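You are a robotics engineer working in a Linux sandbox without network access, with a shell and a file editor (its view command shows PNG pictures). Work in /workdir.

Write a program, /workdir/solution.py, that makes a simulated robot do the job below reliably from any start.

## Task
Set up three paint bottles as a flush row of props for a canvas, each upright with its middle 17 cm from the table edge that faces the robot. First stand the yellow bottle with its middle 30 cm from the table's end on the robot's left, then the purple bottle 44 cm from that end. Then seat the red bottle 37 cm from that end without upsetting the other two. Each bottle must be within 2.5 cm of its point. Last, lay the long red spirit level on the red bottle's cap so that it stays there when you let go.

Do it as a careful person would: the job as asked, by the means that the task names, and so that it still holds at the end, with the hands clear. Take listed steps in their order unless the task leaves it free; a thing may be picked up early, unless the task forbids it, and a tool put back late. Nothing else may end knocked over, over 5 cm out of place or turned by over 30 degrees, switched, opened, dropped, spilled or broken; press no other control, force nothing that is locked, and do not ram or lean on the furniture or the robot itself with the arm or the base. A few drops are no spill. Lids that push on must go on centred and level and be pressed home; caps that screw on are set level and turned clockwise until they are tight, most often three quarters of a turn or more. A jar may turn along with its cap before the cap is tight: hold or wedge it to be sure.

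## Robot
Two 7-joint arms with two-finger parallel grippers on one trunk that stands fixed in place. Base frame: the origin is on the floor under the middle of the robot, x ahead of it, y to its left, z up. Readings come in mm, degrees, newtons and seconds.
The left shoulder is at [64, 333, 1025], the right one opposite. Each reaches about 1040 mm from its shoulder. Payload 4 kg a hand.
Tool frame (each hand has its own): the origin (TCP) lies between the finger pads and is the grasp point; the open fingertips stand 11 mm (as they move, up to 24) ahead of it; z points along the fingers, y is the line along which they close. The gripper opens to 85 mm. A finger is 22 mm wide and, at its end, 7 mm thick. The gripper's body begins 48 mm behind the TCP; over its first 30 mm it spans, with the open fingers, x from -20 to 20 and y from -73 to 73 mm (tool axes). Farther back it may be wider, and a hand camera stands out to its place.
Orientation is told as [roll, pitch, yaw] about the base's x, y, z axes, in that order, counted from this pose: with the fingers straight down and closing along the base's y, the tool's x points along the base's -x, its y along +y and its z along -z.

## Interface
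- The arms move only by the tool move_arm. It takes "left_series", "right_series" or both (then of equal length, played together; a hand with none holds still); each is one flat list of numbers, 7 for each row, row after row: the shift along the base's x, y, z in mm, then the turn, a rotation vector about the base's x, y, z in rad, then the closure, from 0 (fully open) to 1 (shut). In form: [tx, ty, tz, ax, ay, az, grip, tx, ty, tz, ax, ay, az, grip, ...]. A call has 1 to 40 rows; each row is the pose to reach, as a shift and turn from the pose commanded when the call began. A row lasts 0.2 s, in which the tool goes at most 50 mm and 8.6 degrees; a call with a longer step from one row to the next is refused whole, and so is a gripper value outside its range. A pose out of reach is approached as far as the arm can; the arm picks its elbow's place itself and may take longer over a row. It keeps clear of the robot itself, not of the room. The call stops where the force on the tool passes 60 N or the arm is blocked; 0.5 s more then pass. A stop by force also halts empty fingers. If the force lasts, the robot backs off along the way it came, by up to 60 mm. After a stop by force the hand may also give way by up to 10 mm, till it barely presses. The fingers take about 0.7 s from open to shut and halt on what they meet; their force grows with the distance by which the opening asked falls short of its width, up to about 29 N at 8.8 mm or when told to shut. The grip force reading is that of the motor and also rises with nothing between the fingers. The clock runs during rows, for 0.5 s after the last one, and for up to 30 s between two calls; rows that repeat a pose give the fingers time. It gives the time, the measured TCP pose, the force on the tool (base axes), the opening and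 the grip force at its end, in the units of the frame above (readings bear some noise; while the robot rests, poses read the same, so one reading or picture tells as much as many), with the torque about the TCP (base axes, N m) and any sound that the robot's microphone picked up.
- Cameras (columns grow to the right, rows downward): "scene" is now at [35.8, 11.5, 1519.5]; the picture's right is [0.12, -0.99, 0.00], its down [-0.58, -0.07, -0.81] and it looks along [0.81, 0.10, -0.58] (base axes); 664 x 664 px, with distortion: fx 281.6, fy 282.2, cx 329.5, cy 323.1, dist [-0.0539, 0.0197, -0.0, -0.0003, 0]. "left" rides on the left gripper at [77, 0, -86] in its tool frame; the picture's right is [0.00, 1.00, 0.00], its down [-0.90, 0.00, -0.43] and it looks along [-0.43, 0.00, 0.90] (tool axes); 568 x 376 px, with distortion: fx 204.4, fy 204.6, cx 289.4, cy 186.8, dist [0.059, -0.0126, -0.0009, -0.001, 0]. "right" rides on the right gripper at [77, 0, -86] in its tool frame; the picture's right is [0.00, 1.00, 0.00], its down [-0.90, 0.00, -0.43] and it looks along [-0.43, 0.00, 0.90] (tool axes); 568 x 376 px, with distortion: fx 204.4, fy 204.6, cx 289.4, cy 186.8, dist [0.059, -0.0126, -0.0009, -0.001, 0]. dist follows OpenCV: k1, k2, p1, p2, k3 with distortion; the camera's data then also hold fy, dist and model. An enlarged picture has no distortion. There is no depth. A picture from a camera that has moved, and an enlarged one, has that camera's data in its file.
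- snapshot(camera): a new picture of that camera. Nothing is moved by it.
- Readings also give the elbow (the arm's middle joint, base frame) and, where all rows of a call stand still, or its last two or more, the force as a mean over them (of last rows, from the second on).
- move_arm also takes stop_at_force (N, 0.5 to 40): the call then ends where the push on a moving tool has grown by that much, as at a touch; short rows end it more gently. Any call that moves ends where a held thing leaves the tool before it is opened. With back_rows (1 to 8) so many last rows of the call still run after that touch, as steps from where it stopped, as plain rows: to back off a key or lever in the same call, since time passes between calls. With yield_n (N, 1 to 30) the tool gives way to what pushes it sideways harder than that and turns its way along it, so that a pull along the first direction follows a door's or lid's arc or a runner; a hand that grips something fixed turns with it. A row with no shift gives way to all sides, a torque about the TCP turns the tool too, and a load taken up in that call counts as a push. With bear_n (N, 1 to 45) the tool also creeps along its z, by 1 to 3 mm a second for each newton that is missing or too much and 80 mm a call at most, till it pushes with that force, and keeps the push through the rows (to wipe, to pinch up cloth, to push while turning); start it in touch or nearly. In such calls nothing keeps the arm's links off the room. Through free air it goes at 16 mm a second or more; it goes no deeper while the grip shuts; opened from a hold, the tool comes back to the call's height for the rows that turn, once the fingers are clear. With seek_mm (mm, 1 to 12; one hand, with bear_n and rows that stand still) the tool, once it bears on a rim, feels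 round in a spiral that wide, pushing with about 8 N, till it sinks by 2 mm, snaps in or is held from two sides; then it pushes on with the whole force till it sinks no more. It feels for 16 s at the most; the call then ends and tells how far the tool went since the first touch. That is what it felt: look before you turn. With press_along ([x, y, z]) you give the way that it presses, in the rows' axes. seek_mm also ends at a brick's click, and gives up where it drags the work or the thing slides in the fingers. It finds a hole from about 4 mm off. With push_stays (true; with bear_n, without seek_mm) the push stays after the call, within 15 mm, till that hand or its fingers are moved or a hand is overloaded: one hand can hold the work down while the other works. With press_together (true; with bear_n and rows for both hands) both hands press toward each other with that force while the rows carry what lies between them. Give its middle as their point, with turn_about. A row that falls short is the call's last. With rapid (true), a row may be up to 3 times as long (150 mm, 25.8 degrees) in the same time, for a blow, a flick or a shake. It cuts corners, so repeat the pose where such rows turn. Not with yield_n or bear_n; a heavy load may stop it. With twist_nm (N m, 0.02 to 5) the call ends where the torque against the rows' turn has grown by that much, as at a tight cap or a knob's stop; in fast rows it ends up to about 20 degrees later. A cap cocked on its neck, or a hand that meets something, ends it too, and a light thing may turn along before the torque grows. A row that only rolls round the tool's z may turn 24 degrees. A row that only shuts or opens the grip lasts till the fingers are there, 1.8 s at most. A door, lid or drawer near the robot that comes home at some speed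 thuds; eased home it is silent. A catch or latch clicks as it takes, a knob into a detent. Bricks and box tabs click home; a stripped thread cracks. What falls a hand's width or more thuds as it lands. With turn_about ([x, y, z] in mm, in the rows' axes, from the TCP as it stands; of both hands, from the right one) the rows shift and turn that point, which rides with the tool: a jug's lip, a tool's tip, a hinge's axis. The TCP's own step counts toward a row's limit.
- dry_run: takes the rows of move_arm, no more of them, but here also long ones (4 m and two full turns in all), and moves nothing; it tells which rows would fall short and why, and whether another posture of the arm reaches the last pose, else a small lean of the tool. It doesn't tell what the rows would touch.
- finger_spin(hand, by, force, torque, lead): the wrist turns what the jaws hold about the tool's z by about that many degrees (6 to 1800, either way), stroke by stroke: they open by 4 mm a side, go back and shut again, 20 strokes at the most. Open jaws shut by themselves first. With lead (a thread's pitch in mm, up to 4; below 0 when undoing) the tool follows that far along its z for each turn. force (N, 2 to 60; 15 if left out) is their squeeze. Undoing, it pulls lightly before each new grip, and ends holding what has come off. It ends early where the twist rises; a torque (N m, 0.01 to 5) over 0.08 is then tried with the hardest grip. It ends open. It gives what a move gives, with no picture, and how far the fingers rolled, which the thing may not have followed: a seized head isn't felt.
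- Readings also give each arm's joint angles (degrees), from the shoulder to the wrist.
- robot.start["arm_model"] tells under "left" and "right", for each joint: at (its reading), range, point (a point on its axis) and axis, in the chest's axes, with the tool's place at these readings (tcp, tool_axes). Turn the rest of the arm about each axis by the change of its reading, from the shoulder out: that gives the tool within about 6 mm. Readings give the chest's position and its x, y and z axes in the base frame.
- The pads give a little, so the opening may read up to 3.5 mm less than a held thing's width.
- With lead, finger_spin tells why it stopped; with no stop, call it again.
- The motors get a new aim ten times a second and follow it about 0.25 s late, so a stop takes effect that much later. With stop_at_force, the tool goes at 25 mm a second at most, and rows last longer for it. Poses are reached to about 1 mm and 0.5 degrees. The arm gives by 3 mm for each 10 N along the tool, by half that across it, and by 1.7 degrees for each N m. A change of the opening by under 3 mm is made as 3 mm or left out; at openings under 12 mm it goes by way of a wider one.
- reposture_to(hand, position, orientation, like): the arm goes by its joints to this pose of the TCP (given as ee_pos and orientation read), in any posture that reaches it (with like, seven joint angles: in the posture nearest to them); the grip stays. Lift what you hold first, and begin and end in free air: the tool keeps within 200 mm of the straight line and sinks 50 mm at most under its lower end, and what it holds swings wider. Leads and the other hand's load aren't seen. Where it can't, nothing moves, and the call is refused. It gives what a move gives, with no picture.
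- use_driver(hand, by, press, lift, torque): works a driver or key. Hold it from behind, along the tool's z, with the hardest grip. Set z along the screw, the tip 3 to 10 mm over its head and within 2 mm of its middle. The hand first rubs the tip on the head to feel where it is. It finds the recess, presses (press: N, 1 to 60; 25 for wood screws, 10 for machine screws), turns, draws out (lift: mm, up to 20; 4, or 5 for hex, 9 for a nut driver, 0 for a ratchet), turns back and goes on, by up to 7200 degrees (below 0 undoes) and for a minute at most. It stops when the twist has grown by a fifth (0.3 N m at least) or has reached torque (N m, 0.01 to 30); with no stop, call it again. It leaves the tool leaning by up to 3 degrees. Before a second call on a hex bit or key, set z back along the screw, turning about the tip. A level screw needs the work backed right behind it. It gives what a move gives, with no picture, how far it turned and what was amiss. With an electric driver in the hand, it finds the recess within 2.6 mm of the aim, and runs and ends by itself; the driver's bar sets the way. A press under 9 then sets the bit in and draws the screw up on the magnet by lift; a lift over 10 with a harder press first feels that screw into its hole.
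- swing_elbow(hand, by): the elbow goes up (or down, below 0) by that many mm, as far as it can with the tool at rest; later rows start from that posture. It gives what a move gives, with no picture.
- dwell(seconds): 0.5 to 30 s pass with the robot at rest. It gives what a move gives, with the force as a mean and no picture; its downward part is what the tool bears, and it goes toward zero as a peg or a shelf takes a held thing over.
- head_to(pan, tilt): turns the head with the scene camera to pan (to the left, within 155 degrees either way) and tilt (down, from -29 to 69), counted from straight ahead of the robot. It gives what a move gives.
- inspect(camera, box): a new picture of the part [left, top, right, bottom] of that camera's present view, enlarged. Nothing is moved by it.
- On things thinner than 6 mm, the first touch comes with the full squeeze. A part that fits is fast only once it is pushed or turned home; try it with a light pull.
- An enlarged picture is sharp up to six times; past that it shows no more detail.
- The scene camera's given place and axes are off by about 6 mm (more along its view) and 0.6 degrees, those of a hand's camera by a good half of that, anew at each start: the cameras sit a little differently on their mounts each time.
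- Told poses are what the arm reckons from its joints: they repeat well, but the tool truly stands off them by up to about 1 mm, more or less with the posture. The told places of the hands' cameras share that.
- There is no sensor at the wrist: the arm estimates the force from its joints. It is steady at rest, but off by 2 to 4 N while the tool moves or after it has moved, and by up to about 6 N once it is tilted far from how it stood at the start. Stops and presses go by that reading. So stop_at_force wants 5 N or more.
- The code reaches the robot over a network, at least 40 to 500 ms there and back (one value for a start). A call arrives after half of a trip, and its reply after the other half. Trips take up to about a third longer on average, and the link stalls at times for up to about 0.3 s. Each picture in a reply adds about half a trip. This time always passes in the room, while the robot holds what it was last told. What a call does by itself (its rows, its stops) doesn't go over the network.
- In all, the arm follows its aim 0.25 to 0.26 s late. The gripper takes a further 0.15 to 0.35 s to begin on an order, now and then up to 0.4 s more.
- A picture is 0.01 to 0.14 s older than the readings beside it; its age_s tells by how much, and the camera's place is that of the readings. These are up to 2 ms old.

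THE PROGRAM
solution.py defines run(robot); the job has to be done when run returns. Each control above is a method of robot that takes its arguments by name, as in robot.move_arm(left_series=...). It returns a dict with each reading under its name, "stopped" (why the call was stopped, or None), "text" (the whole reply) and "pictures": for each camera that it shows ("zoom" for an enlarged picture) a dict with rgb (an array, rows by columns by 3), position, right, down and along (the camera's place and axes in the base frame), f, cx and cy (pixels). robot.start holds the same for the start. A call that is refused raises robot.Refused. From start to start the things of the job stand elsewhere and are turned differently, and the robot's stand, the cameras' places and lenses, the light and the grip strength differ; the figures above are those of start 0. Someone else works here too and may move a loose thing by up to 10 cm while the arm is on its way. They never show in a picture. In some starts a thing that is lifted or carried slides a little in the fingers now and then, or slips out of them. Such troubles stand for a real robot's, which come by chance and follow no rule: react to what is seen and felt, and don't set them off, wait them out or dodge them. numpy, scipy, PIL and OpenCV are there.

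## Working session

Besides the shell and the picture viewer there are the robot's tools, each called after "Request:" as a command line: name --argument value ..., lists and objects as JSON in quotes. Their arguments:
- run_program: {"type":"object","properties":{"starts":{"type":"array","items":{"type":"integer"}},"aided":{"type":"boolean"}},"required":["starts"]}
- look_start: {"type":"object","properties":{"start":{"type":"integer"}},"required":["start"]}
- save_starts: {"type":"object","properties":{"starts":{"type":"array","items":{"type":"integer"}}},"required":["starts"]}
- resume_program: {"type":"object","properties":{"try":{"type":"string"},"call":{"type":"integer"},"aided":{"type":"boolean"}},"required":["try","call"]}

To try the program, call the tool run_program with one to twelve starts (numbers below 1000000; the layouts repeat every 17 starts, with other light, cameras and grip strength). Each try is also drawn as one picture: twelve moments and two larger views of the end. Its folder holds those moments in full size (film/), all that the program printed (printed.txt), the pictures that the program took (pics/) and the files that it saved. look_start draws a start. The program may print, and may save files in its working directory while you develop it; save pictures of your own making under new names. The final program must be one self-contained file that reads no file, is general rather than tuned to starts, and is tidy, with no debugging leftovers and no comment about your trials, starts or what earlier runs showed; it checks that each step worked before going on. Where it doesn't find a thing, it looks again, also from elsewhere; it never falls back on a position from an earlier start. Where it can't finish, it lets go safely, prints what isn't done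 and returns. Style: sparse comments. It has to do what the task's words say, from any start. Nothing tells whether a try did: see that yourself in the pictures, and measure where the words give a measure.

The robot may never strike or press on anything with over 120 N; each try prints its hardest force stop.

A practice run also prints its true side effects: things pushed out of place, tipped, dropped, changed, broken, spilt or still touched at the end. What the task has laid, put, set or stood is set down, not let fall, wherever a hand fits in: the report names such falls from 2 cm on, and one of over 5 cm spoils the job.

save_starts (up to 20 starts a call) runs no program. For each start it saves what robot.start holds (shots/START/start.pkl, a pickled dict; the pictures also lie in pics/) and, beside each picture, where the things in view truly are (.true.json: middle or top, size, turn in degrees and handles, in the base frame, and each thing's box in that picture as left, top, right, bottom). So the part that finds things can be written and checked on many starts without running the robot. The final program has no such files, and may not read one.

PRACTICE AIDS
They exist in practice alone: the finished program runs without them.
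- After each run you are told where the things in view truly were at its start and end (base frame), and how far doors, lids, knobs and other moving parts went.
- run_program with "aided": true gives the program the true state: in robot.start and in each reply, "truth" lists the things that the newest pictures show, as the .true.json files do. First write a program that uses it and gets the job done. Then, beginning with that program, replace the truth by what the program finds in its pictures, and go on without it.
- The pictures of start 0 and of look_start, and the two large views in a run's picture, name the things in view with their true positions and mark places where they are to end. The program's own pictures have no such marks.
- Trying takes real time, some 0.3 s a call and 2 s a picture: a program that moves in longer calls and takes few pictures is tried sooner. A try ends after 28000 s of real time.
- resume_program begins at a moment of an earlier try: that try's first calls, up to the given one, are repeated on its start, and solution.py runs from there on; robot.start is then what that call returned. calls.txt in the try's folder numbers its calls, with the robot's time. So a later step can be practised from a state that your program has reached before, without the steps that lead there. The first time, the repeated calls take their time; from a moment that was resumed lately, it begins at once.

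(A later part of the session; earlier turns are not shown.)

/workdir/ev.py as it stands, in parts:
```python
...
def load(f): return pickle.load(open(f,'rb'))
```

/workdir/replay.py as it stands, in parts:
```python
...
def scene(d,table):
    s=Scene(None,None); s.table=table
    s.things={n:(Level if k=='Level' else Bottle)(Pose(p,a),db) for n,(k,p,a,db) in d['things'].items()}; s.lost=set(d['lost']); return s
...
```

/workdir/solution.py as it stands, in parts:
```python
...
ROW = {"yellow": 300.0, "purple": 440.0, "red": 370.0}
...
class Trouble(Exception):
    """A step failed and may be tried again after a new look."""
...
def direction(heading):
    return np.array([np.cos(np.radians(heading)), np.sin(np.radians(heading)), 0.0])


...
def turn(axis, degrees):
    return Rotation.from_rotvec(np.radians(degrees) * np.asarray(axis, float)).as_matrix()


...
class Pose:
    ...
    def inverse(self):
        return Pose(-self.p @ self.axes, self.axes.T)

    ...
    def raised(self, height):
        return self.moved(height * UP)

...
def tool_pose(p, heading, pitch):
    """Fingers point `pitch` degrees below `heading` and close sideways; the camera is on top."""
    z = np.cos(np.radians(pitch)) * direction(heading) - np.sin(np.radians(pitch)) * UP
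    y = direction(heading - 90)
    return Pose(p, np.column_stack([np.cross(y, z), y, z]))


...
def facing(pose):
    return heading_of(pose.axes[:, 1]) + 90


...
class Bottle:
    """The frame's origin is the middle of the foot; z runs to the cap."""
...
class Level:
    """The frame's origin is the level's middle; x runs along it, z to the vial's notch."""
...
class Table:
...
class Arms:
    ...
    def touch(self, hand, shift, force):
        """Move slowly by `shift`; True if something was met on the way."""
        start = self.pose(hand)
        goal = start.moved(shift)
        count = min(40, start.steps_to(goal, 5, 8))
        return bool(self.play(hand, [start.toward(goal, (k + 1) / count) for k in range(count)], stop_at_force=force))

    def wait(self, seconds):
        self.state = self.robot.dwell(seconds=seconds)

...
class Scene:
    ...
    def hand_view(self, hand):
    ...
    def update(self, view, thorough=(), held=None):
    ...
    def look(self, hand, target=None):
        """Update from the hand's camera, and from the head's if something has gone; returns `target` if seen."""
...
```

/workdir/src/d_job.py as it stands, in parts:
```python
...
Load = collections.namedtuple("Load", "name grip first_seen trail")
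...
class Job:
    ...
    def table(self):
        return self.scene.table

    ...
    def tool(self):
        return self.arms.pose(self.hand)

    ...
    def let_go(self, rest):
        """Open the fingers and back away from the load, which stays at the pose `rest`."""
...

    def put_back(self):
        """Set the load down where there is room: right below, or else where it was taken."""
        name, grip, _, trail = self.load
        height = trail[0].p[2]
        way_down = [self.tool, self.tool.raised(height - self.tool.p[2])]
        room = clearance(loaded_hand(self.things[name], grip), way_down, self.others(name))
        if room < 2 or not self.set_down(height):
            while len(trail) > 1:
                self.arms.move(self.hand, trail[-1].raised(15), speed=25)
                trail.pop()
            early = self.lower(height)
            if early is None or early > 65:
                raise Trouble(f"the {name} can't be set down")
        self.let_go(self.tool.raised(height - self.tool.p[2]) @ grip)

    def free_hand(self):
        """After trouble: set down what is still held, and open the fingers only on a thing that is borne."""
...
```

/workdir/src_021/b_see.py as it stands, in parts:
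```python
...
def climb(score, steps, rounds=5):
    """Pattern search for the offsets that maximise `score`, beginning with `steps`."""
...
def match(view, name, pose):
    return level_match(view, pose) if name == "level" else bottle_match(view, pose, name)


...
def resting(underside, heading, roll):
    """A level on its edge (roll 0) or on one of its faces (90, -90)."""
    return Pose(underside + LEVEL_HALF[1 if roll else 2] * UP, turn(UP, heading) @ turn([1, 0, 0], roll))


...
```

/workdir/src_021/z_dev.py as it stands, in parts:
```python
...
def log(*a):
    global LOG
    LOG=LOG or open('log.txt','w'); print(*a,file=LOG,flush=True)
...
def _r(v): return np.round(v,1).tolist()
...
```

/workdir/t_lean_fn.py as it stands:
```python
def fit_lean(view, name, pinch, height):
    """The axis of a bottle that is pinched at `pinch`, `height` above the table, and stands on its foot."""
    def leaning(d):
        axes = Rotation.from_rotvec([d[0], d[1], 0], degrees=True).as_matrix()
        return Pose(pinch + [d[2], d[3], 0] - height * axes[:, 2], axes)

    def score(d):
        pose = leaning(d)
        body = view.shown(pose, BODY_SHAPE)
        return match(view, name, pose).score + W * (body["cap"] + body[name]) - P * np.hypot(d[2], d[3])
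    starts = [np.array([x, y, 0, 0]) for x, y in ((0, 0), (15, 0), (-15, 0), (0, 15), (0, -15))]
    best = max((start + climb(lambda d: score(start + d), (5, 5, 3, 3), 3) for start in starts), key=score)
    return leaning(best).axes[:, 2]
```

```bash
cd /workdir && cat src/b_see.py; ls runs | tail -12; ls runs/025_start218 | head -40
```

```text
LAYERS = ("cap", "yellow", "purple", "red", "other", "vial", "seen")
CAP_SHAPE = np.vstack([ring(CAP_RADIUS, 126, 24), ring(CAP_RADIUS, 110, 24), ring(13.5, 105, 24)])
SHOULDER_SHAPE = np.vstack([ring(13.5, 105, 24), ring(24, 92, 24), ring(24, 80, 24)])
BODY_SHAPE = np.vstack([ring(24.5, 92, 12), ring(24.5, 2, 12)])
LABEL_SHAPE = np.vstack([ring(24.5, 80, 24), ring(24.5, 10, 24)])
FOOT_SHAPE = np.vstack([ring(24.5, 10, 24), ring(23, 0, 24)])
BAR_SHAPE = lattice(np.linspace(-217, 217, 15), (-10.8, 10.8), (-26, 26))
END_SHAPE = lattice((217, 225), (-11, 11), (-26, 26))
VIAL_SHAPE = np.vstack([ring(r, h, 8) for r, h in ((3.3, -20), (5.3, -6), (5.3, 6), (3.3, 20))])[:, ::-1] + 16 * UP
CELL = 4.0

# How well a thing at some pose explains a picture, and whether it is plainly there or plainly not.
Match = collections.namedtuple("Match", "score plain absent")


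def ramp(x, zero, one):
    return np.clip((x - zero) / (one - zero), 0, 1)


def climb(score, steps, rounds=5):
    """Pattern search for the offsets that maximise `score`, beginning with `steps`."""
    best, steps = np.zeros(len(steps)), np.diag(np.array(steps, float))
    moves = [sign * step for step in steps for sign in (1, -1)]
    moves += [s * a + t * b for a, b in itertools.combinations(steps, 2) for s in (1, -1) for t in (1, -1)]
    top = score(best)
    for scale in 0.5 ** np.arange(rounds):
        for _ in range(12):
            before = top
            for move in moves:
                value = score(best + scale * move)
                if value > top:
                    best, top = best + scale * move, value
            if top <= before:
                break
    return best


class View:
    """One picture, undistorted and split into colour layers; the hand and `covers` are blanked out."""

    def __init__(self, picture, wobble, covers=()):
        self.wobble = wobble
        self.camera = Pose(picture["position"], np.column_stack([picture[k] for k in ("right", "down", "along")]))
        self.focal = np.array([picture["f"], picture.get("fy", picture["f"])])
        self.centre = np.array([picture["cx"], picture["cy"]])
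        rgb = np.asarray(picture["rgb"], np.float32)
        self.size = np.array(rgb.shape[1::-1])
        seen = np.ones(rgb.shape[:2], np.float32)
        if "dist" in picture:
            lens = np.array([[self.focal[0], 0, self.centre[0]], [0, self.focal[1], self.centre[1]], [0, 0, 1]])
            rgb, seen = (cv2.undistort(image, lens, np.array(picture["dist"], float)) for image in (rgb, seen))
        self.seen = (seen > 0.99).astype(np.uint8)
        for cover in covers:
            self.blank(self.seen, cover, 3)
        rgb = cv2.GaussianBlur(rgb, (0, 0), 0.8) + 5
        pixels = rgb[self.seen > 0][::5]
        low, high = np.percentile(pixels.sum(axis=1), [70, 90])
        rgb /= np.median(pixels[(pixels.sum(axis=1) >= low) & (pixels.sum(axis=1) <= high)], axis=0)
        self.light = rgb.max(axis=2)
        redness, blueness = np.log(rgb[..., 0] / rgb[..., 1]), np.log(rgb[..., 2] / rgb[..., 1])
        tint = np.hypot(redness + 0.02, blueness - 0.08)
        yellow = ramp(blueness, -0.45, -0.95) * ramp(redness, -0.05, 0.08) * ramp(redness, 0.5, 0.35)
        purple = ramp(blueness, 0.25, 0.5) * ramp(redness, 0.0, 0.12) * ramp(blueness - redness, 0, 0.2)
        red = (ramp(redness, 0.15, 0.5) * ramp(blueness + 0.45 * redness, -0.05, 0.1)
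               * ramp(redness - 2 * blueness, -0.1, 0.1))
        other = ramp(tint, 0.3, 0.5) * np.clip(1 - yellow - purple - red, 0, 1)
        cap = ramp(self.light - 1.5 * np.clip(blueness, -0.1, 0.16), 0.68, 0.42) * ramp(tint, 0.36, 0.2)
        vial = ramp(blueness, -0.2, -0.55) * ramp(redness, 0.05, -0.1)
        self.layers = np.dstack([cap, yellow, purple, red, other, vial, np.ones_like(cap)]) * self.seen[..., None]
        self.integrate()

    def integrate(self):
        sums = np.cumsum(self.layers, axis=1) - self.layers / 2
        self.sums = np.pad(sums, ((1, 1), (0, 0), (0, 0))).astype(np.float32)

    def project(self, points):
        q = self.camera.local(points)
        return q[..., :2] / np.maximum(q[..., 2:], 3) * self.focal + self.centre

    def outline(self, points):
        ahead = points[self.camera.local(points)[:, 2] > 10]
        corners = self.project(ahead) if len(ahead) > 2 else np.array([[-9, -9], [-9, -5], [-5, -9]])
        return cv2.convexHull(corners.astype(np.float32))[:, 0]

    def blank(self, image, points, margin):
        corners = np.round(self.outline(points)).astype(np.int32)
        cv2.fillConvexPoly(image, corners, 0)
        cv2.polylines(image, [corners], True, 0, 2 * margin + 1)

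    def ignore(self, points, layer="seen"):
        """Blank out what shows as `layer` within the outline of `points`."""
        keep = np.ones_like(self.seen)
        self.blank(keep, points, 3)
        self.layers[(keep == 0) & (self.layers[..., LAYERS.index(layer)] > 0.1)] = 0
        self.integrate()

    def content(self, polygon):
        """The sum of each layer inside a convex polygon, by Green's theorem."""
        if polygon is not None and (polygon.min() < 0 or (polygon >= self.size).any()):
            frame = np.array([[0, 0], [1, 0], [1, 1], [0, 1]]) * self.size - 0.5
            polygon = common(polygon, frame.astype(np.float32))
        if polygon is None:
            return dict.fromkeys(LAYERS, 0.0)
        loop = np.vstack([polygon, polygon[:1]])
        way = np.append(0, np.cumsum(np.linalg.norm(np.diff(loop, axis=0), axis=1)))
        at = np.union1d(way, np.arange(0, way[-1], 1.0))
        x, y = (np.interp(at, way, loop[:, k]).astype(np.float32) for k in (0, 1))
        values = cv2.remap(self.sums, (x[1:] + x[:-1])[None] / 2, (y[1:] + y[:-1])[None] / 2 + 1,
                           cv2.INTER_LINEAR, borderMode=cv2.BORDER_REPLICATE)[0]
        sign = np.sign(cv2.contourArea(polygon, oriented=True))
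        return dict(zip(LAYERS, sign * np.diff(y) @ values))

    def shown(self, pose, shape, cover=None):
        """The content of the outline of `shape` outside that of `cover`, and whether most of it is in view."""
        outline = self.outline(pose.place(shape))
        whole = self.content(outline)
        covered = self.content(None if cover is None else common(outline, self.outline(pose.place(cover))))
        in_view = whole["seen"] > 0.7 * cv2.contourArea(outline)
        return dict({layer: whole[layer] - covered[layer] for layer in LAYERS}, in_view=in_view)

    def sample(self, image, points):
        u = self.project(points).astype(np.float32)
        return cv2.remap(np.ascontiguousarray(image, np.float32), u[..., 0], u[..., 1], cv2.INTER_LINEAR)

    def plan(self, layer, points):
        return self.sample(self.layers[..., LAYERS.index(layer)], points)

    def doubt(self, p):
        return 2 + self.wobble * np.linalg.norm(p - self.camera.p)


def common(a, b):
    area, polygon = cv2.intersectConvexConvex(a, b)
    return polygon[:, 0] if area > 0.5 and polygon is not None else None


def camera_offset(view, tool, opening):
    """How far a hand's camera sits off its told place (tool axes), from the edges of the open fingertips."""
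    half, tip = opening / 2, 8.0
    edges = [(lattice([11], half + np.linspace(1.5, 5.5, 6), [tip]), unit(np.array([1, 0, 1]))),
             (lattice(np.linspace(-8, 8, 6), [half], [tip]), np.array([0, -1, 0])),
             (lattice([-11], [half], tip - np.linspace(4, 26, 6)), np.array([0, -1, 0]))]
    inside, outside = (tool.place(np.vstack([(points + step * normal) * [1, side, 1]
                                             for points, normal in edges for side in (1, -1)])) for step in (-0.8, 0.8))
    light, best = np.log(np.clip(view.light, 0.15, 0.8)), np.zeros(3)
    for steps in (np.linspace(-14, 14, 29), np.linspace(-1, 1, 11)):
        offsets = best + lattice(steps, steps, steps)
        shifts = (offsets @ tool.axes.T)[:, None]
        contrast = view.sample(light, outside - shifts) - view.sample(light, inside - shifts)
        scores = np.sqrt(np.maximum(contrast.reshape(len(offsets), 6, -1).mean(axis=2), 0)).mean(axis=1)
        best = offsets[scores.argmax()]
    return best if scores.max() > 0.62 else None


def table_cells(table):
    depth, along = np.meshgrid(np.arange(-40, 680, CELL), np.arange(-40, 1000, CELL), indexing="ij")
    return table.point(depth[..., None], along[..., None])


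def stamp(image, angle, length, width, offset=0.0):
    """Mean of a table map over a rectangle that lies `offset` from each cell, along `angle`."""
    reach = int((length / 2 + abs(offset)) / CELL) + int(width / 2 / CELL) + 1
    depth, right = np.mgrid[-reach:reach + 1, -reach:reach + 1] * CELL
    c, s = direction(angle)[:2]
    kernel = (np.abs(depth * c - right * s - offset) <= length / 2) & (np.abs(depth * s + right * c) <= width / 2)
    return cv2.filter2D(image, -1, (kernel / kernel.sum()).astype(np.float32), borderType=cv2.BORDER_CONSTANT)


def peaks(response, count, least):
    response, found = response.copy(), []
    while len(found) < count and response.max() > least:
        row, column = np.unravel_index(response.argmax(), response.shape)
        found.append((row, column))
        response[max(0, row - 10):row + 11, max(0, column - 10):column + 11] = -1
    return found


def edge_line(view, origin, heading, across, along, angles):
    """Offset and heading of the line where the dark floor gives way to the table top, and its contrast."""
    best = (-1.0, 0.0, heading)
    for angle in heading + np.asarray(angles):
        points = origin + across[:, None, None] * direction(angle) + along[:, None] * direction(angle + 90)
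        light, seen = view.sample(np.minimum(view.light, 0.9), points), view.sample(view.seen, points) > 0.99
        near, far = (np.where(np.roll(seen, k, 0) & np.roll(seen, -k, 0),
                              np.roll(light, -k, 0) - np.roll(light, k, 0), 0).mean(axis=1) for k in (2, 8))
        rise = np.minimum(near, far + 0.05)[8:-8]
        k = int(rise.argmax())
        if rise[k] > best[0]:
            weight = np.maximum(near[k + 5:k + 12], 0) ** 2
            best = (rise[k], weight @ across[k + 5:k + 12] / max(weight.sum(), 1e-9), angle)
    return best


def find_table(view, guess, spread, swing):
    """The table's near left corner and heading, at the height of `guess` and within `spread` of it."""
    across = np.arange(-spread - 16, spread + 16, 2.0)
    middle = guess.point(0, 370)
    along = np.arange(-420, 330, 6.0)
    _, _, heading = edge_line(view, middle, guess.heading, across, along, np.arange(-swing, swing + 0.1, 0.5))
    front, depth, heading = edge_line(view, middle, heading, across, along, np.arange(-0.5, 0.51, 0.1))
    corner = middle + depth * direction(heading) + 370 * direction(heading + 90)
    end, offset, _ = edge_line(view, corner, heading - 90, across, np.arange(10, 290, 4.0), [0])
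    if min(front, end) < 0.1:
        return None
    return Table(corner + offset * direction(heading - 90), heading)


def bottle_match(view, pose, colour):
    height = pose.local(view.camera.p)[2]
    cap = view.shown(pose, CAP_SHAPE, None if height > 100 else SHOULDER_SHAPE)
    rim = view.shown(pose, SHOULDER_SHAPE, CAP_SHAPE if height > 100 else LABEL_SHAPE)
    body = view.shown(pose, BODY_SHAPE)
    score = cap["cap"] - 0.4 * cap["seen"] + rim[colour] - rim["seen"] / 2 + 0.3 * body[colour]
    plain = cap["in_view"] and rim["seen"] > 0.15 * cap["seen"] and rim[colour] > 0.65 * rim["seen"]
    if Bottle(pose).upright:
        plain = plain and cap["cap"] > 0.38 * cap["seen"]
    else:
        foot = view.shown(pose, FOOT_SHAPE, LABEL_SHAPE if height > 10 else None)
        score += foot[colour] - foot["seen"] / 2
        plain = (plain and cap["cap"] > 0.2 * cap["seen"] > 2 and body[colour] < 0.85 * body["seen"]
                 and (height > 100 or foot[colour] > 0.5 * foot["seen"]))
    return Match(score, plain, rim["in_view"] and body[colour] < 0.1 * rim["seen"])


def level_match(view, pose):
    along = pose.local(view.camera.p)[0]
    near_end = np.sign(along) * END_SHAPE if abs(along) > 217 else None
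    bar, vial = view.shown(pose, BAR_SHAPE, near_end), view.shown(pose, VIAL_SHAPE)
    score = bar["red"] + bar["vial"] - bar["seen"] / 2 + 2 * vial["vial"] - vial["seen"]
    if near_end is not None:
        end = view.shown(pose, near_end)
        score += (end["cap"] - end["seen"] / 2) / 2
    plain = bar["red"] > 0.6 * bar["seen"] and vial["vial"] > 0.3 * vial["seen"] > 3
    return Match(score, plain, bar["seen"] > 1500 and bar["red"] < 0.3 * bar["seen"])


def match(view, name, pose):
    return level_match(view, pose) if name == "level" else bottle_match(view, pose, name)


def lying(middle, heading):
    axes = np.column_stack([-UP, direction(heading + 90), direction(heading)])
    return Pose(middle - 62 * direction(heading), axes)


def resting(underside, heading, roll):
    """A level on its edge (roll 0) or on one of its faces (90, -90)."""
    return Pose(underside + LEVEL_HALF[1 if roll else 2] * UP, turn(UP, heading) @ turn([1, 0, 0], roll))


def refit(view, name, pose):
    """The best match near `pose`, by sliding and turning the thing on what it rests on."""
    if name != "level" and Bottle(pose).upright:
        def moved(d):
            return pose.moved([d[0], d[1], 0])
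        return moved(climb(lambda d: match(view, name, moved(d)).score, (4, 4)))
    along = pose.axes[:, 0 if name == "level" else 2]
    pivot = pose.p if name == "level" else pose.place([0, 0, 105])

    def turned(d):
        spin = turn(UP, d[2])
        return Pose(pivot + spin @ (pose.p - pivot) + d[0] * along + d[1] * np.cross(UP, along), spin @ pose.axes)
    steps = (8, 4, 1.5) if name == "level" else (4, 4, 8)
    return turned(climb(lambda d: match(view, name, turned(d)).score, steps))


def fit_held(view, name, tool, pose):
    """The pose of a held thing that was gripped at `pose` and may have slid down or swung between the fingers."""
    side = tool.axes[:, 1]

    def slid(d):
        swing = turn(side, d[3])
        shift = -d[0] * UP + d[1] * np.cross(UP, side) + d[2] * side
        return Pose(tool.p + swing @ (pose.p + shift - tool.p), swing @ pose.axes)

    def score(d):
        impossible = max(0, -d[0] - 3) + max(0, abs(d[2]) - 3)
        return match(view, name, slid(d)).score - 100 * impossible - 10 * abs(d[1]) - 5 * abs(d[3])
    starts = [np.array([drop, 0, 0, swing]) for drop in (0, 25) for swing in (0, -12, 12)]
    return slid(max((start + climb(lambda d: score(start + d), (6, 4, 2, 4), 4) for start in starts), key=score))


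def standing_guesses(view, table, colour, count):
    cells = table_cells(table)
    cap, paint = view.plan("cap", cells + 120 * UP), view.plan(colour, cells + 88 * UP)
    response = stamp(cap, 0, 16, 16) * (1.2 - stamp(cap, 0, 70, 70)) * stamp(paint, 0, 44, 44)
    return [Pose(cells[at]) for at in peaks(response, count, 0.08)]


def lying_guesses(view, table, colour):
    cells = table_cells(table)
    spots = [cells[at] for at in peaks(stamp(view.plan(colour, cells + 40 * UP), 0, 24, 24), 4, 0.5)]
    poses = [lying(spot + BOTTLE_RADIUS * UP + offset * direction(heading), heading)
             for spot in spots for heading in range(0, 360, 20) for offset in (-28, 58)]
    return sorted(poses, key=lambda pose: -bottle_match(view, pose, colour).score)[:3]


def level_guesses(view, table, rolls):
    cells = table_cells(table)
    red, seen, vial = (view.plan(layer, cells + 36 * UP) for layer in ("red", "seen", "vial"))
    angles = np.arange(0, 180, 4)
    response = np.array([stamp(red + vial - seen / 2, a, 434, 20) for a in angles]) + 0.4 * stamp(vial, 0, 20, 20)
    k, row, column = np.unravel_index(response.argmax(), response.shape)
    return [resting(cells[row, column], table.heading + angles[k], roll) for roll in rolls if response.max() > 0.1]


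def sightings(view, table, name, guesses):
    """The things on the table that `guesses` plainly lead to, the best match first."""
    found = []
    for guess in guesses:
        pose = refit(view, name, guess)
        thing, fit = (Level if name == "level" else Bottle)(pose, view.doubt(pose.p)), match(view, name, pose)
        if fit.plain and fit.score > 0 and min(table.coordinates(thing.middle)) > -10:
            found.append((fit.score * (1.0 if thing.upright else 0.87), thing))
    return [thing for _, thing in sorted(found, key=lambda entry: -entry[0])]
023_start211
023_start212
024_start213
024_start214
024_start215
024_start216
024_start217
024_start218
024_start219
024_start220
025_start218
026_start218
calls.txt
film
film.png
log.txt
pics
printed.txt
solution.py
v004.pkl
v006.pkl
v008.pkl
v010.pkl
v012.pkl
v015.pkl
v018.pkl
v020.pkl
v022.pkl
v028.pkl
v033.pkl
v035.pkl
v038.pkl
v041.pkl
v043.pkl
v045.pkl
v051.pkl
v054.pkl
v056.pkl
v059.pkl
v062.pkl
v067.pkl
v075.pkl
v077.pkl
v079.pkl
v082.pkl
v085.pkl
v087.pkl
v089.pkl
v091.pkl
v098.pkl
v103.pkl
v105.pkl
```

```bash
cd /workdir && sed -n 1,200p runs/024_start218/calls.txt | cut -c1-220 | sed -n 28,70p; cat runs/024_start218/printed.txt; sed -n 1,70p runs/025_start218/log.txt | cut -c1-230
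```

```text
28 56.3 s move_arm
29 59.6 s move_arm
30 61.7 s reposture_to
31 62.9 s head_to
32 63.0 s inspect
33 70.2 s move_arm
34 70.3 s snapshot
35 72.6 s move_arm
36 72.8 s snapshot
37 74.5 s move_arm
38 76.0 s move_arm
39 76.1 s snapshot
40 78.6 s move_arm
41 80.5 s move_arm
42 80.7 s snapshot
43 82.8 s move_arm
44 82.9 s snapshot
45 86.5 s move_arm
46 87.3 s move_arm
47 88.2 s move_arm
48 89.0 s move_arm
49 90.6 s dwell
50 91.8 s move_arm
51 93.1 s move_arm
52 93.2 s snapshot
53 95.0 s move_arm
54 96.2 s move_arm
55 98.9 s move_arm
56 100.1 s move_arm
57 104.3 s move_arm
58 108.4 s reposture_to
59 109.5 s head_to
60 109.7 s inspect
61 111.6 s dry_run
62 116.5 s move_arm
63 116.6 s snapshot
64 119.0 s move_arm
65 119.1 s snapshot
66 121.2 s move_arm
67 122.8 s move_arm
68 122.9 s snapshot
69 125.4 s move_arm
70 127.3 s move_arm
Trouble: the yellow slid in the fingers
Trouble: the arm can't reach a pose
Trouble: the purple slid in the fingers
The three bottles stand and the level lies on the red cap.
1 reposture_to left 8.6 [439.9, 599.7, 1210.3] [-0.2, 25.0, -160.1] w 85.1 F [-0.3, -0.1, -0.2] J [-37, 4, 4, 78, -9, 75, 22]  
      T yellow [598.0, 220.0, 961.0] -90.0 0
      T purple [597.0, -166.0, 961.0] 42.0 0
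      T red [815.0, -43.0, 961.0] 16.0 0
      T level [512.0, 89.0, 926.0] 88.0 0
2 reposture_to right 15.8 [440.0, -599.7, 1210.4] [-0.1, 25.0, 160.1] w 85.1 F [-0.5, 1.9, -0.7] J [-39, 4, 2, 77, -10, 75, 22]  
4 inspect zoom
5 move_arm left 21.7 [615.0, 137.7, 1160.1] [0.1, 39.8, -179.9] w 85.1 F [-0.3, 1.2, -1.0] J [5, 15, -31, 83, 36, 53, -47]  
6 snapshot left
7 move_arm left 24.7 [458.5, -101.0, 1199.3] [0.2, 25.2, 179.9] w 85.1 F [-0.2, 1.3, -0.1] J [44, 32, -33, 44, 41, 97, -63]  
8 snapshot left
9 move_arm left 27.8 [460.0, 228.8, 1200.8] [0.0, 25.0, 180.0] w 85.1 F [1.2, -0.7, 0.0] J [-2, -3, -21, 86, 7, 73, -19]  
10 snapshot left
      see level  ([500.6, 100.0, 926.0], 'up', 21)  belief [500.6, 100.0, 926.0]
      see yellow  ([583.7, 227.8, 962.0], 'up', 23)  belief [583.7, 227.8, 962.0]
      see purple  ([580.8, -149.8, 962.0], 'up', 23)  belief [580.8, -149.8, 962.0]
      see red  ([791.7, -28.5, 962.0], 'up', 26)  belief [791.7, -28.5, 962.0]
      see purple  ([598.0, -165.1, 962.0], 'up', 7)  belief [598.0, -165.1, 962.0]
      see red  ([816.0, -41.8, 962.0], 'up', 7)  belief [816.0, -41.8, 962.0]
      see level  ([513.5, 91.4, 926.0], 'up', 6)  belief [513.5, 91.4, 926.0]
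      see yellow  ([600.7, 223.8, 962.0], 'up', 7)  belief [600.7, 223.8, 962.0]
      see purple  ([598.3, -164.8, 962.0], 'up', 6)  belief [598.3, -164.8, 962.0]
      see level  ([513.6, 88.4, 926.0], 'up', 6)  belief [513.6, 88.4, 926.0]
      see yellow  ([600.7, 220.6, 962.0], 'up', 6)  belief [600.7, 220.6, 962.0]
TABLE [481.4, 373.5, 900.0] -0.1 [[2.0, -0.2, -1.8]] {'level': [513.6, 88.4, 926.0], 'yellow': [600.7, 220.6, 962.0], 'purple': [598.3, -164.8, 962.0], 'red': [816.0, -41.8, 962.0], 'bystander 4': [697.5, -317.4, 962.0], 'bystande
>> stand_bottle ['yellow']
11 move_arm left 34.5 [522.3, 236.1, 1026.0] [0.0, 45.9, 168.8] w 85.1 F [0.8, 1.3, 0.1] J [-3, 2, -14, 129, 11, 4, -11]  
12 snapshot left
      see level  ([512.6, 87.9, 926.0], 'up', 5)  belief [512.6, 87.9, 926.0]
      see yellow thorough ([599.4, 220.0, 962.0], 'up', 5)  belief [599.4, 220.0, 962.0]
13 move_arm left 36.3 [522.2, 236.0, 1026.1] [-0.1, 46.0, 168.7] w 85.1 F [0.7, 1.3, 0.2] J [-3, 2, -14, 129, 11, 4, -11]  
14 move_arm left 37.7 [548.4, 230.2, 997.6] [-0.1, 45.9, 168.6] w 85.1 F [-0.7, 1.1, 0.0] J [15, 8, 4, 128, 14, -2, -14]  
15 snapshot left
      see level  ([512.8, 87.9, 926.0], 'up', 4)  belief [512.8, 87.9, 926.0]
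      see yellow thorough ([599.1, 219.5, 962.0], 'up', 4)  belief [599.1, 219.5, 962.0]
16 move_arm left 40.5 [588.1, 222.1, 960.5] [0.0, 45.9, 168.2] w 85.1 F [-0.1, 0.1, 0.4] J [16, 17, 5, 125, 14, -9, -14]  
>> take ['yellow']
17 move_arm left 42.9 [587.7, 222.1, 960.4] [0.0, 45.9, 168.2] w 46.8 F [-0.5, 0.0, 0.2] J [16, 17, 6, 126, 14, -9, -14]  
      T yellow [598.0, 220.0, 962.0] -90.0 0
18 snapshot left
19 move_arm left 45.5 [587.7, 222.1, 1005.4] [0.0, 45.9, 168.2] w 46.8 F [-0.3, -0.6, -3.6] J [9, 12, -3, 121, 15, 1, -15]  
      T yellow [598.0, 220.0, 1006.0] -90.0 0
20 snapshot left
      see level  ([513.6, 89.4, 926.0], 'up', 4)  belief [512.8, 87.9, 926.0]
      load slide 0.7 mid [599.2, 219.9, 1006.6]
21 move_arm left 49.0 [639.3, 81.2, 1005.0] [0.2, 46.4, 166.1] w 46.8 F [1.8, 0.6, -3.6] J [43, 23, 21, 106, 11, 7, -24]  
      T yellow [649.0, 79.0, 1006.0] -92.0 0
      T yellow [650.0, 79.0, 1006.0] -92.0 0
22 snapshot left
      load slide 0.3 mid [651.2, 78.5, 1006.6]
>> put []
23 move_arm left 52.8 [639.5, 82.0, 960.4] [0.1, 46.3, 166.0] w 46.8 F [0.8, 1.6, 0.8] J [44, 28, 23, 109, 11, -1, -25] stopped in row 11 (left hand): the force on the tool changed by as much as was a 
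      T yellow [650.0, 80.0, 962.0] -92.0 0
24 move_arm left 54.0 [639.5, 82.0, 960.4] [0.1, 46.3, 166.0] w 56.0 F [1.0, 1.6, 0.9] J [44, 28, 23, 109, 11, -1, -25]  
      T yellow [650.0, 80.0, 961.0] -92.0 0
25 move_arm left 55.4 [639.5, 82.0, 960.4] [0.1, 46.3, 166.0] w 73.1 F [1.1, 1.5, 1.0] J [44, 28, 23, 109, 11, -1, -25]  
26 move_arm left 58.1 [572.7, 98.8, 1025.5] [0.0, 46.3, 166.0] w 73.1 F [3.0, 0.1, 0.4] J [60, 15, 37, 116, 13, 7, -26]  
27 dwell left 59.7 [573.0, 98.9, 1025.6] [0.0, 46.3, 166.0] w 73.1 F [3.2, 0.3, -0.2] J [60, 15, 37, 116, 13, 7, -26]  
28 snapshot left
      see yellow thorough ([651.6, 79.0, 962.0], 'up', 5)  belief [651.6, 79.0, 962.0]
>> stand_bottle ['purple']
29 move_arm left 64.2 [573.0, 98.7, 1140.6] [0.0, 46.3, 166.0] w 73.1 F [0.8, 1.1, -2.2] J [63, 6, 36, 102, 14, 29, -24]  
30 move_arm left 68.4 [440.2, 600.6, 1209.3] [0.1, 25.1, -160.1] w 73.1 F [-0.8, -0.5, 0.4] J [69, -15, 91, 79, 13, 75, 5]  
31 reposture_to left 74.2 [440.3, 600.2, 1210.6] [0.0, 24.9, -159.8] w 73.1 F [-0.4, -1.3, 0.4] J [-36, 4, 6, 77, -10, 75, 22]  
32 move_arm right 77.8 [521.8, -188.0, 1139.3] [0.2, 45.9, -162.7] w 85.1 F [-0.6, 2.4, -0.2] J [-16, -6, -29, 111, -10, 28, 10]  
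33 snapshot right
      see level  ([511.8, 87.9, 926.0], 'up', 6)  belief [512.8, 87.9, 926.0]
      see yellow  ([649.9, 79.5, 962.0], 'up', 7)  belief [651.6, 79.0, 962.0]
      see purple  ([597.8, -166.3, 962.0], 'up', 6)  belief [597.8, -166.3, 962.0]
      see red  ([817.0, -42.0, 962.0], 'up', 7)  belief [816.0, -41.8, 962.0]
```

```bash
cd /workdir && cat runs/026_start218/printed.txt; ls runs/026_start218 runs/026_start218/pics; cat fake.py | head -80
```

```text
[([640.0, 89.0, 964.0], -95.0, 21)] [640.9, 82.6, 1008.8] [-0.5, 46.3, 165.6] 45.6 [3.3, 7.6, 15.9]
runs/026_start218:
calls.txt
film
film.png
pics
printed.txt
probe.pkl
solution.py

runs/026_start218/pics:
064_left.json
064_left.png
"""Kinematic stand-in for the robot with perfect sight, to exercise the planners."""
import sys,glob,re,ast,copy,time,io,contextlib
exec(''.join(open(f'src/{n}.py').read() for n in ('a_geom','b_see','c_arm','d_job')))
np.set_printoptions(precision=0,suppress=True,linewidth=200)
TN={'yellow','purple','red','level'}
def layouts():
    out={}
    for f in sorted(glob.glob('runs/0[01][189]_*/log.txt')):
        s=int(re.search(r'start(\d+)',f)[1])%17; txt=open(f).read(); m=re.search(r'TABLE (\[.*?\]) \S+ .*?(\{.*\})',txt)
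        if not m: continue
        T={}
        for n,p,yaw in re.findall(r' T (\w+) (\[.*?\]) (\S+)',txt): T.setdefault(n,(ast.literal_eval(p),float(yaw)))
        c=np.round(np.array(ast.literal_eval(m[1]))/10)*10
        out[s]=(c,T,{k:v for k,v in ast.literal_eval(m[2]).items() if k not in TN})
    return out
def world(L):
    c,T,by=L; w={}
    for n,(p,yaw) in T.items(): w[n]=Level(resting(np.array([p[0],p[1],900.]),yaw,0)) if n=='level' else Bottle(Pose([p[0],p[1],900]))
    for n,p in by.items(): w[n]=Bottle(Pose([p[0],p[1],900]))
    return Table(c,0),w
class Fake:
    class Refused(Exception): pass
    def __init__(s,table,w):
        s.table,s.w=table,w; s.tool={h:rest_pose(h) for h in SIDE}; s.op={h:85. for h in SIDE}; s.held=None; s.bad=[]; s.takes=[]; s.min=99; s.hook=None; s.dry=0; s.start=s.state()
    def state(s,stopped=None):
        r={'stopped':stopped}
        for h in SIDE:
            r[h+'_ee_pos']=s.tool[h].p; r[h+'_orientation']=Rotation.from_matrix(s.tool[h].axes@TOOL_AT_ZERO).as_euler('xyz',degrees=True); r[h+'_gripper_width']=s.op[h]; r[h+'_joint angles']=[0]*7
        return r
    def dwell(s,seconds): return s.state()
    def reposture_to(s,hand,**k): s.tool[hand]=rest_pose(hand); return s.state()
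    def rows(s,k):
        h='left' if 'left_series' in k else 'right'; t=s.tool[h]
        return h,[(Pose(t.p+r[:3],Rotation.from_rotvec(r[3:6]).as_matrix()@t.axes),r[6]) for r in np.reshape(k[h+'_series'],(-1,7))]
    def dry_run(s,**k):
        h,rows=s.rows(k); s.dry+=1
        return {'text':'ok' if all(reachable(h,p,17) for p,_ in rows) else 'fall short'}
    def move_arm(s,stop_at_force=None,**k):
        h,rows=s.rows(k)
        for pose,g in rows:
            if not reachable(h,pose,17) and np.linalg.norm(pose.backed(310).p-shoulder(h))>700: s.bad.append('reach'); return s.state()
            want=85*(1-g)
            if s.held and want>s.w[s.held[0]].width:
                t=s.w[s.held[0]]; low=t.pose.place(t.surface)[:,2].min()
                if abs(low-900)>1.5 and not(s.held[0]=='level' and abs(low-1026)<1.5 and apart(t.middle,s.w['red'].middle)<8): s.bad.append('drop')
                s.held=None
            if g==1 and not s.held:
                n=min(s.w,key=lambda n:s.w[n].distance(pose.p[None])[0])
                if s.w[n].distance(pose.p[None])[0]<8: s.held=(n,pose.inverse()@s.w[n].pose); s.takes.append([n[0]+h[0],round(pose.p[2]-900),round(np.degrees(np.arcsin(-pose.axes[2,2]))),round(wrap(facing(pose))),0])
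            s.op[h]=s.w[s.held[0]].width if s.held else want
            stop=None
            if s.held:
                t=s.w[s.held[0]]; low=(pose@s.held[1]).place(t.surface)[:,2].min()
                floor=1026 if s.held[0]=='level' and t.middle[2]>1030 and apart(t.middle,s.w['red'].middle)<14 else 900
                if low<floor-0.5:
                    pose=pose.raised(floor-low); stop='touch'
                    if not stop_at_force: s.bad.append('ram')
                t.pose=pose@s.held[1]; s.takes[-1][-1]=max(s.takes[-1][-1],round(low-900))
            others=[t for n,t in s.w.items() if not s.held or n!=s.held[0]]
            c=hand_clearance(s.op[h],[s.tool[h],pose],others+[s.table])
            if s.held: c=min(c,clearance(s.held[1].place(s.w[s.held[0]].surface),[s.tool[h],pose],[t for t in others if not(s.held[0]=='level' and t is s.w['red'] and s.w['level'].middle[2]>1030)]))
            s.min=min(s.min,c)
            if c<0: s.bad.append('hit')
            s.tool[h]=pose
            if stop: return s.state(stop)
        return s.state()
def sync(sc,skip=None):
    for n,t in sc.robot.w.items():
        if n!=skip: sc.things[n]=copy.deepcopy(t); sc.lost.discard(n)
def _survey(s): s.scene.table=s.robot.table; s.surveyed=True; sync(s.scene)
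def _over(s): s.park(); sync(s.scene)
def _look(s,hand,target=None): sync(s); return s.things.get(target)
def _see(s): sync(s.scene,s.load.name); return s.tool@s.load.grip,0
Job.survey=_survey; Job.overview=_over; Scene.look=_look; Job.see_load=_see; Scene.hand_view=lambda s,h:None
def fit_held(v,n,tool,pose): return pose
def play(table,w,hook=None):
    r=Fake(table,w); j=Job(r); out=io.StringIO(); t0=time.process_time()
    if hook:
        st=j.step
        def step(): hook(j,r); return st()
```

View /workdir/runs/026_start218/pics/064_left.png

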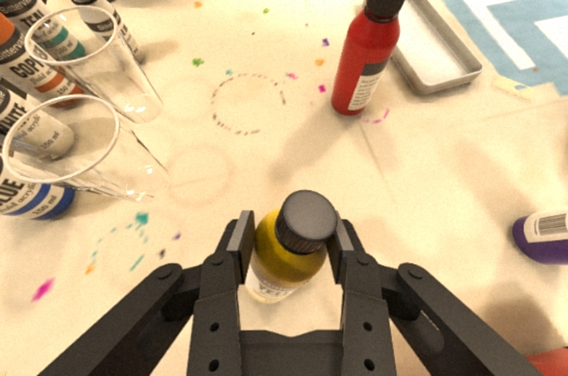

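```bash
cd /workdir && cat build.sh; cat src/z_test.py; cat src/z_moved.py; sed -n 80,140p fake.py; cat t_back.py
```

```text
cd /workdir; cat src/a_geom.py src/b_see.py src/c_arm.py src/d_job.py $1 > solution.py; python -c "import ast;ast.parse(open('solution.py').read())"; python -m pyflakes solution.py 2>/dev/null | head


def run(robot):
    arms=Arms(robot); h='right'
    def show(t):
        s=arms.state; print(t,s['clock'],s[h+'_ee_pos'],[round(j) for j in s[h+'_joint angles']],s[h+'_elbow'],s['stopped'],[l for l in s['text'].split('\n') if not re.match(r'(left|right|chest|head|clock)',l)])
    def rep(pose,like):
        angles = Rotation.from_matrix(pose.axes @ TOOL_AT_ZERO).as_euler("xyz", degrees=True)
        try: arms.state=robot.reposture_to(hand=h,position=pose.p.tolist(),orientation=angles.tolist(),like=like)
        except robot.Refused as e: print('refused',e)
    import re
    show('start')
    far=tool_pose([520,-680,1220],-25,65)
    rep(rest_pose(h),[30,4,72,78,-8,75,22]); show('half')
    rep(rest_pose(h),REST_JOINTS); show('rest')
    rep(rest_pose(h),[107, -4, 149, 79, -8, 75, 24]); show('wind')
    rep(far,[-38,18,0,60,-8,78,15]); show('far')
    rep(far,[130,-18,165,60,-8,78,15]); show('far wound')
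    rep(far,[-38,18,0,60,-8,78,15]); show('far')
    rep(far,[110,-22,140,60,-8,78,15]); show('far wound')
    rep(far,[-38,18,0,60,-8,78,15]); show('far')
    rep(far,[-38,18,0,60,-8,78,15]); show('far')
_done=set()
def _perturb(s,name):
    if name in _done: return
    _done.add(name); t=s.things[name]; rng=np.random.default_rng(int(abs(s.table.corner[0]*1000))%100000+len(_done))
    for _ in range(100):
        d=direction(rng.uniform(0,360))*rng.uniform(40,100); new=type(t)(t.pose.moved(d),t.doubt)
        if clearance(new.surface,[new.pose],s.others(name))>25 and min(s.table.coordinates(new.middle))>20:
            s.things[name]=new; print('belief of',name,'shifted by',_r(d)); return
_sb,_bl=_Job.stand_bottle,_Job.balance_level
_Job.stand_bottle=lambda s,n:(_perturb(s,n),_sb(s,n))[1]
_Job.balance_level=lambda s:(_perturb(s,'level'),_bl(s))[1]
        def step(): hook(j,r); return st()
        j.step=step
    with contextlib.redirect_stdout(out): j.do()
    ok=all(w[n].upright and apart(w[n].middle,table.goal(n))<13 for n in ROW) and w['level'].middle[2]>1030
    return ok,sorted(set(r.bad)),round(r.min,1),r.takes,sorted(set(out.getvalue().split('\n'))-{''}),round(time.process_time()-t0,1),r.dry
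def free(w,n,t,table,gap=8):
    return clearance(t.surface,[t.pose],[o for k,o in w.items() if k!=n])>gap and min(table.coordinates(t.middle))>30
def case(a):
    mode,s,seed=a; rng=np.random.default_rng(seed*100+s); table,w=world(LAY[s]); info=[]
    when=rng.integers(4); n=['yellow','purple','red','level'][when]
    if mode=='any': when=rng.integers(4)
    def hook(j,r):
        if info or (j.surveyed and 4-len(j.undone()) or 0)<when: return
        for _ in range(200):
            t=copy.deepcopy(w[n]); d=direction(rng.uniform(0,360))*rng.uniform(30,100)
            if mode=='fall':
                if n=='level': t=Level(resting(t.underside+d,t.heading+rng.uniform(-40,40),rng.choice([0,90])))
                else:
                    p=t.pose.p+rng.uniform(0,0.8)*(table.goal(n)-t.pose.p); hd=heading_of(d); t=Bottle(lying(p+d+24.5*UP,hd))
            else: t.pose=t.pose.moved(d)
            if free(w,n,t,table): break
        w[n].pose=t.pose; info.append((n,int(when),np.round(t.middle[:2]).tolist(),round(t.heading if n=='level' else heading_of(t.pose.axes[:,2])),t.upright))
        if j.surveyed: sync(j.scene)
    return a,info,play(table,w,None if mode=='plain' else hook)
LAY=layouts()
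if __name__=='__main__':
    import multiprocessing as mp
    mode=sys.argv[1]; N=int(sys.argv[2]); v=len(sys.argv)>3; n=good=0
    with mp.Pool() as p:
        for a,info,r in p.imap(case,[(mode,s,k) for k in range(N) for s in sorted(LAY)]):
            n+=1; good+=r[0] and not r[1]
            if v or not r[0] or r[1] or r[4]: print(a,info,*[x if k!=3 else x[:8] for k,x in enumerate(r)],flush=True)
    print(good,'of',n)
from fake import *
def one(a):
    s,name,k=a; table,w=world(LAY[s]); n=[0]
    def chk(j):
        if j.load.name==name:
            n[0]+=1
            if n[0]==k: raise Trouble('slid')
    Job.check_load=chk
    r=play(table,w); return a,n[0]>=k,r
if __name__=='__main__':
    import multiprocessing as mp
    C=[(s,n,k) for s in sorted(LAY) for n,ks in eval(sys.argv[1]).items() for k in ks]; good=tot=0
    with mp.Pool(2) as p:
        for a,hit,r in p.imap(one,C):
            if not hit: continue
            tot+=1; good+=bool(r[0] and not r[1])
            if not r[0] or r[1] or r[2]<3 or len(r[3])>6 or len(r[4])>1: print(a,bool(r[0]),r[1],float(r[2]),[t[0] for t in r[3]],r[4],flush=True)
    print(good,'of',tot)
```

```bash
cd /workdir && cp -r src src_023 && python - <<'EOF'
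p='src/b_see.py'; s=open(p).read()
new='''def fit_lean(view, name, pinch, height):
    """The axis of a bottle that is held at `pinch` and has its foot on the table, `height` below."""
    def leaning(d):
        axes = turn([1, 0, 0], d[0]) @ turn([0, 1, 0], d[1])
        return Pose(pinch + [d[2], d[3], 0] - height * axes[:, 2], axes)

    def score(d):
        return match(view, name, leaning(d)).score - 15 * np.hypot(d[2], d[3])
    starts = [np.array([x, y, 0, 0]) for x, y in ((0, 0), (15, 0), (-15, 0), (0, 15), (0, -15))]
    best = max((start + climb(lambda d: score(start + d), (5, 5, 3, 3), 3) for start in starts), key=score)
    return leaning(best).axes[:, 2]


def standing_guesses('''
s=s.replace('def standing_guesses(',new,1); open(p,'w').write(s)
p='src/d_job.py'; s=open(p).read()
s=s.replace('''    def put_back(self):
''','''    def straighten_bottle(self):
        """Bring the top of a held bottle that leans on the table back over its foot."""
        for _ in range(3):
            pinch = self.tool.p + 12 * direction(facing(self.tool))
            height = pinch[2] - self.table.height
            lean = fit_lean(self.scene.hand_view(self.hand), self.load.name, pinch, height) * [1, 1, 0]
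            if np.linalg.norm(lean) < 0.16:
                break
            self.arms.touch(self.hand, -height * lean, 20)

    def put_back(self):
''',1)
s=s.replace('''                raise Trouble(f"the {name} can't be set down")
        self.let_go(''','''                raise Trouble(f"the {name} can't be set down")
        if name in ROW and self.things[name].upright and self.tool.p[2] > height + 20:
            self.straighten_bottle()
        self.let_go(''',1)
open(p,'w').write(s)
EOF
cat > src/z_lean.py <<'EOF'


_fl=fit_lean
def fit_lean(*a):
    r=_fl(*a); log('      LEAN',_r(np.degrees(np.arcsin(r[:2])))); return r
def run(robot):
    job=Job(robot); job.scene.table=Table([481,372,900],0); job.surveyed=True; job.hand='left'; job.arms.closure['left']=1.0
    job.things.update(yellow=Bottle(Pose([599,220,900])),purple=Bottle(Pose([597,-166,900])),red=Bottle(Pose([815,-43,900])),level=Level(resting(np.array([512,89,900.]),88,0)))
    job.scene.lost.clear(); job.scene.camera_offsets['left']=[np.array([2.0,-0.2,-1.8])]
    pick=tool_pose([588,222.7,960.5],-12,44); g=pick.inverse()@job.things['yellow'].pose
    job.load=Load('yellow',g,g,[pick,pick.raised(45)])
    job.free_hand(); job.arms.wait(1.0); job.scene.look('left','yellow')
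EOF
sh build.sh "src/z_dev.py src/z_lean.py"; tail -15 solution.py | head -3
```

```text
    spy=Spy(robot)
    if 'scene' not in (robot.start.get('pictures') or {}): spy.start=dict(robot.dwell(seconds=0.5),pictures=robot.snapshot(camera='scene')['pictures'])
    spy.job=_Job(spy); return spy.job
```

Request:
resume_program --try "024_start218" --call 49 --aided true

```text
start 218: the program ran to its end; ended at 112 s after 17 calls; force stops 0; side effects: bottle yellow tipped; picture: runs/027_start218/film.png
truly, at the start (base frame, mm): yellow paint bottle middle [598.0, 220.0, 961.0], turned -90.0 degrees; island front edge top [605.0, -360.0, 900.0], turned -90.0 degrees; violet paint bottle middle [597.0, -166.0, 961.0], turned 42.0 degrees; red paint bottle middle [815.0, -43.0, 961.0], turned 16.0 degrees; spirit level middle [512.0, 89.0, 926.0], turned 88.0 degrees; lid middle [815.0, -43.0, 1018.0], turned 16.0 degrees; lid middle [597.0, -166.0, 1018.0], turned 42.0 degrees; lid middle [698.0, -320.0, 1018.0], turned -90.0 degrees
truly, at the end (base frame, mm): yellow paint bottle middle [618.0, 125.0, 924.0], turned -138.0 degrees; island front edge top [605.0, -360.0, 900.0], turned -90.0 degrees; violet paint bottle middle [597.0, -166.0, 961.0], turned 42.0 degrees; red paint bottle middle [815.0, -43.0, 961.0], turned 16.0 degrees; spirit level middle [512.0, 89.0, 926.0], turned 88.0 degrees; lid middle [815.0, -43.0, 1018.0], turned 16.0 degrees; lid middle [655.0, 82.0, 924.0], turned -138.0 degrees; plastic cup middle [758.0, 222.0, 947.0], turned -90.0 degrees; lid middle [763.0, 320.0, 1018.0], turned -47.0 degrees; blue paint bottle middle [763.0, 320.0, 961.0], turned -46.0 degrees; lid middle [597.0, -166.0, 1018.0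], turned 42.0 degrees; lid middle [838.0, 328.0, 1018.0], turned -37.0 degrees; white paint bottle middle [838.0, 328.0, 961.0], turned -37.0 degrees; plastic cup middle [868.0, 225.0, 947.0], turned -90.0 degrees; left island drawer middle [695.0, -9.0, 755.0], slid to 0.0 (shut 0.0, open 400.0); lid middle [698.0, -320.0, 1018.0], turned -90.0 degrees
truly, parts that move: left island drawer slides from 0 (shut) to 400 (open) mm: 0 at the start, 0 to 0 on the way, 0 at the end
```

```bash
cd /workdir && cut -c1-260 runs/027_start218/log.txt; cat runs/027_start218/printed.txt; ls runs/027_start218/pics
```

```text
>> free_hand []
1 dwell left 93.6 [640.9, 82.5, 1008.8] [-0.4, 46.3, 165.7] w 45.6 F [3.3, 7.5, 16.0] J [41, 23, 18, 105, 21, 8, -33]  
      T yellow [640.0, 89.0, 964.0] -95.0 21
      T purple [597.0, -166.0, 961.0] 42.0 0
      T red [815.0, -43.0, 961.0] 16.0 0
      T level [512.0, 89.0, 926.0] 88.0 0
>> put_back []
2 move_arm left 94.8 [641.8, 80.7, 1008.1] [-0.3, 46.7, 165.7] w 45.6 F [0.0, 2.7, -1.6] J [42, 23, 19, 105, 21, 7, -33] stopped in row 3 (left hand): the force on the tool changed by as much as was as 
      T yellow [640.0, 87.0, 964.0] -95.0 23
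3 move_arm left 96.1 [642.2, 81.5, 1007.9] [-0.4, 46.6, 165.6] w 45.6 F [1.7, 1.7, -2.1] J [42, 23, 19, 105, 21, 8, -33] stopped in row 3 (left hand): the force on the tool changed by as much as was as 
      T yellow [640.0, 88.0, 963.0] -96.0 24
4 snapshot left
      load slide 47.3 mid [642.1, 78.1, 964.3]
      T yellow [640.0, 88.0, 964.0] -96.0 24
5 snapshot left
      LEAN [10.0, -13.5]
6 move_arm left 99.8 [623.7, 106.9, 1007.8] [-0.4, 46.7, 165.7] w 45.6 F [0.7, -1.7, -2.0] J [41, 20, 20, 110, 21, 5, -32]  
      T yellow [621.0, 113.0, 963.0] -96.0 24
7 snapshot left
      LEAN [10.0, -13.5]
8 move_arm left 102.5 [604.8, 131.6, 1007.8] [-0.4, 46.7, 165.6] w 45.6 F [0.6, -0.5, -2.6] J [39, 17, 20, 115, 22, 3, -30]  
      T yellow [602.0, 138.0, 963.0] -96.0 24
9 snapshot left
      LEAN [11.2, -13.5]
10 move_arm left 105.1 [583.6, 156.9, 1008.1] [-0.4, 46.7, 165.7] w 45.6 F [2.1, -1.6, -0.7] J [37, 13, 20, 120, 23, 1, -29]  
      T yellow [581.0, 163.0, 963.0] -96.0 24
11 move_arm left 106.3 [583.7, 156.9, 1008.1] [-0.5, 46.7, 165.6] w 56.0 F [1.7, -1.2, 0.0] J [38, 13, 20, 120, 23, 1, -29]  ['heard: thud']
      T yellow [618.0, 125.0, 924.0] -138.0 90
12 move_arm left 107.6 [583.7, 156.9, 1008.1] [-0.5, 46.7, 165.6] w 72.8 F [1.7, -1.2, 0.0] J [38, 13, 20, 120, 23, 1, -29]  
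13 move_arm left 110.2 [516.3, 172.5, 1073.7] [-0.5, 46.8, 165.6] w 72.8 F [2.0, 1.6, -0.8] J [48, -2, 24, 123, 32, 15, -37]  
14 dwell left 111.9 [516.5, 172.8, 1073.3] [-0.5, 46.7, 165.6] w 72.8 F [2.0, 1.6, -0.8] J [48, -2, 24, 123, 32, 15, -37]  
15 snapshot left
      see yellow thorough ([622.2, 121.9, 924.5], 'LYING', 5)  belief [622.2, 121.9, 924.5]
066_scene.json
066_scene.png
070_left.json
070_left.png
071_left.json
071_left.png
074_left.json
074_left.png
077_left.json
077_left.png
084_left.json
084_left.png
```

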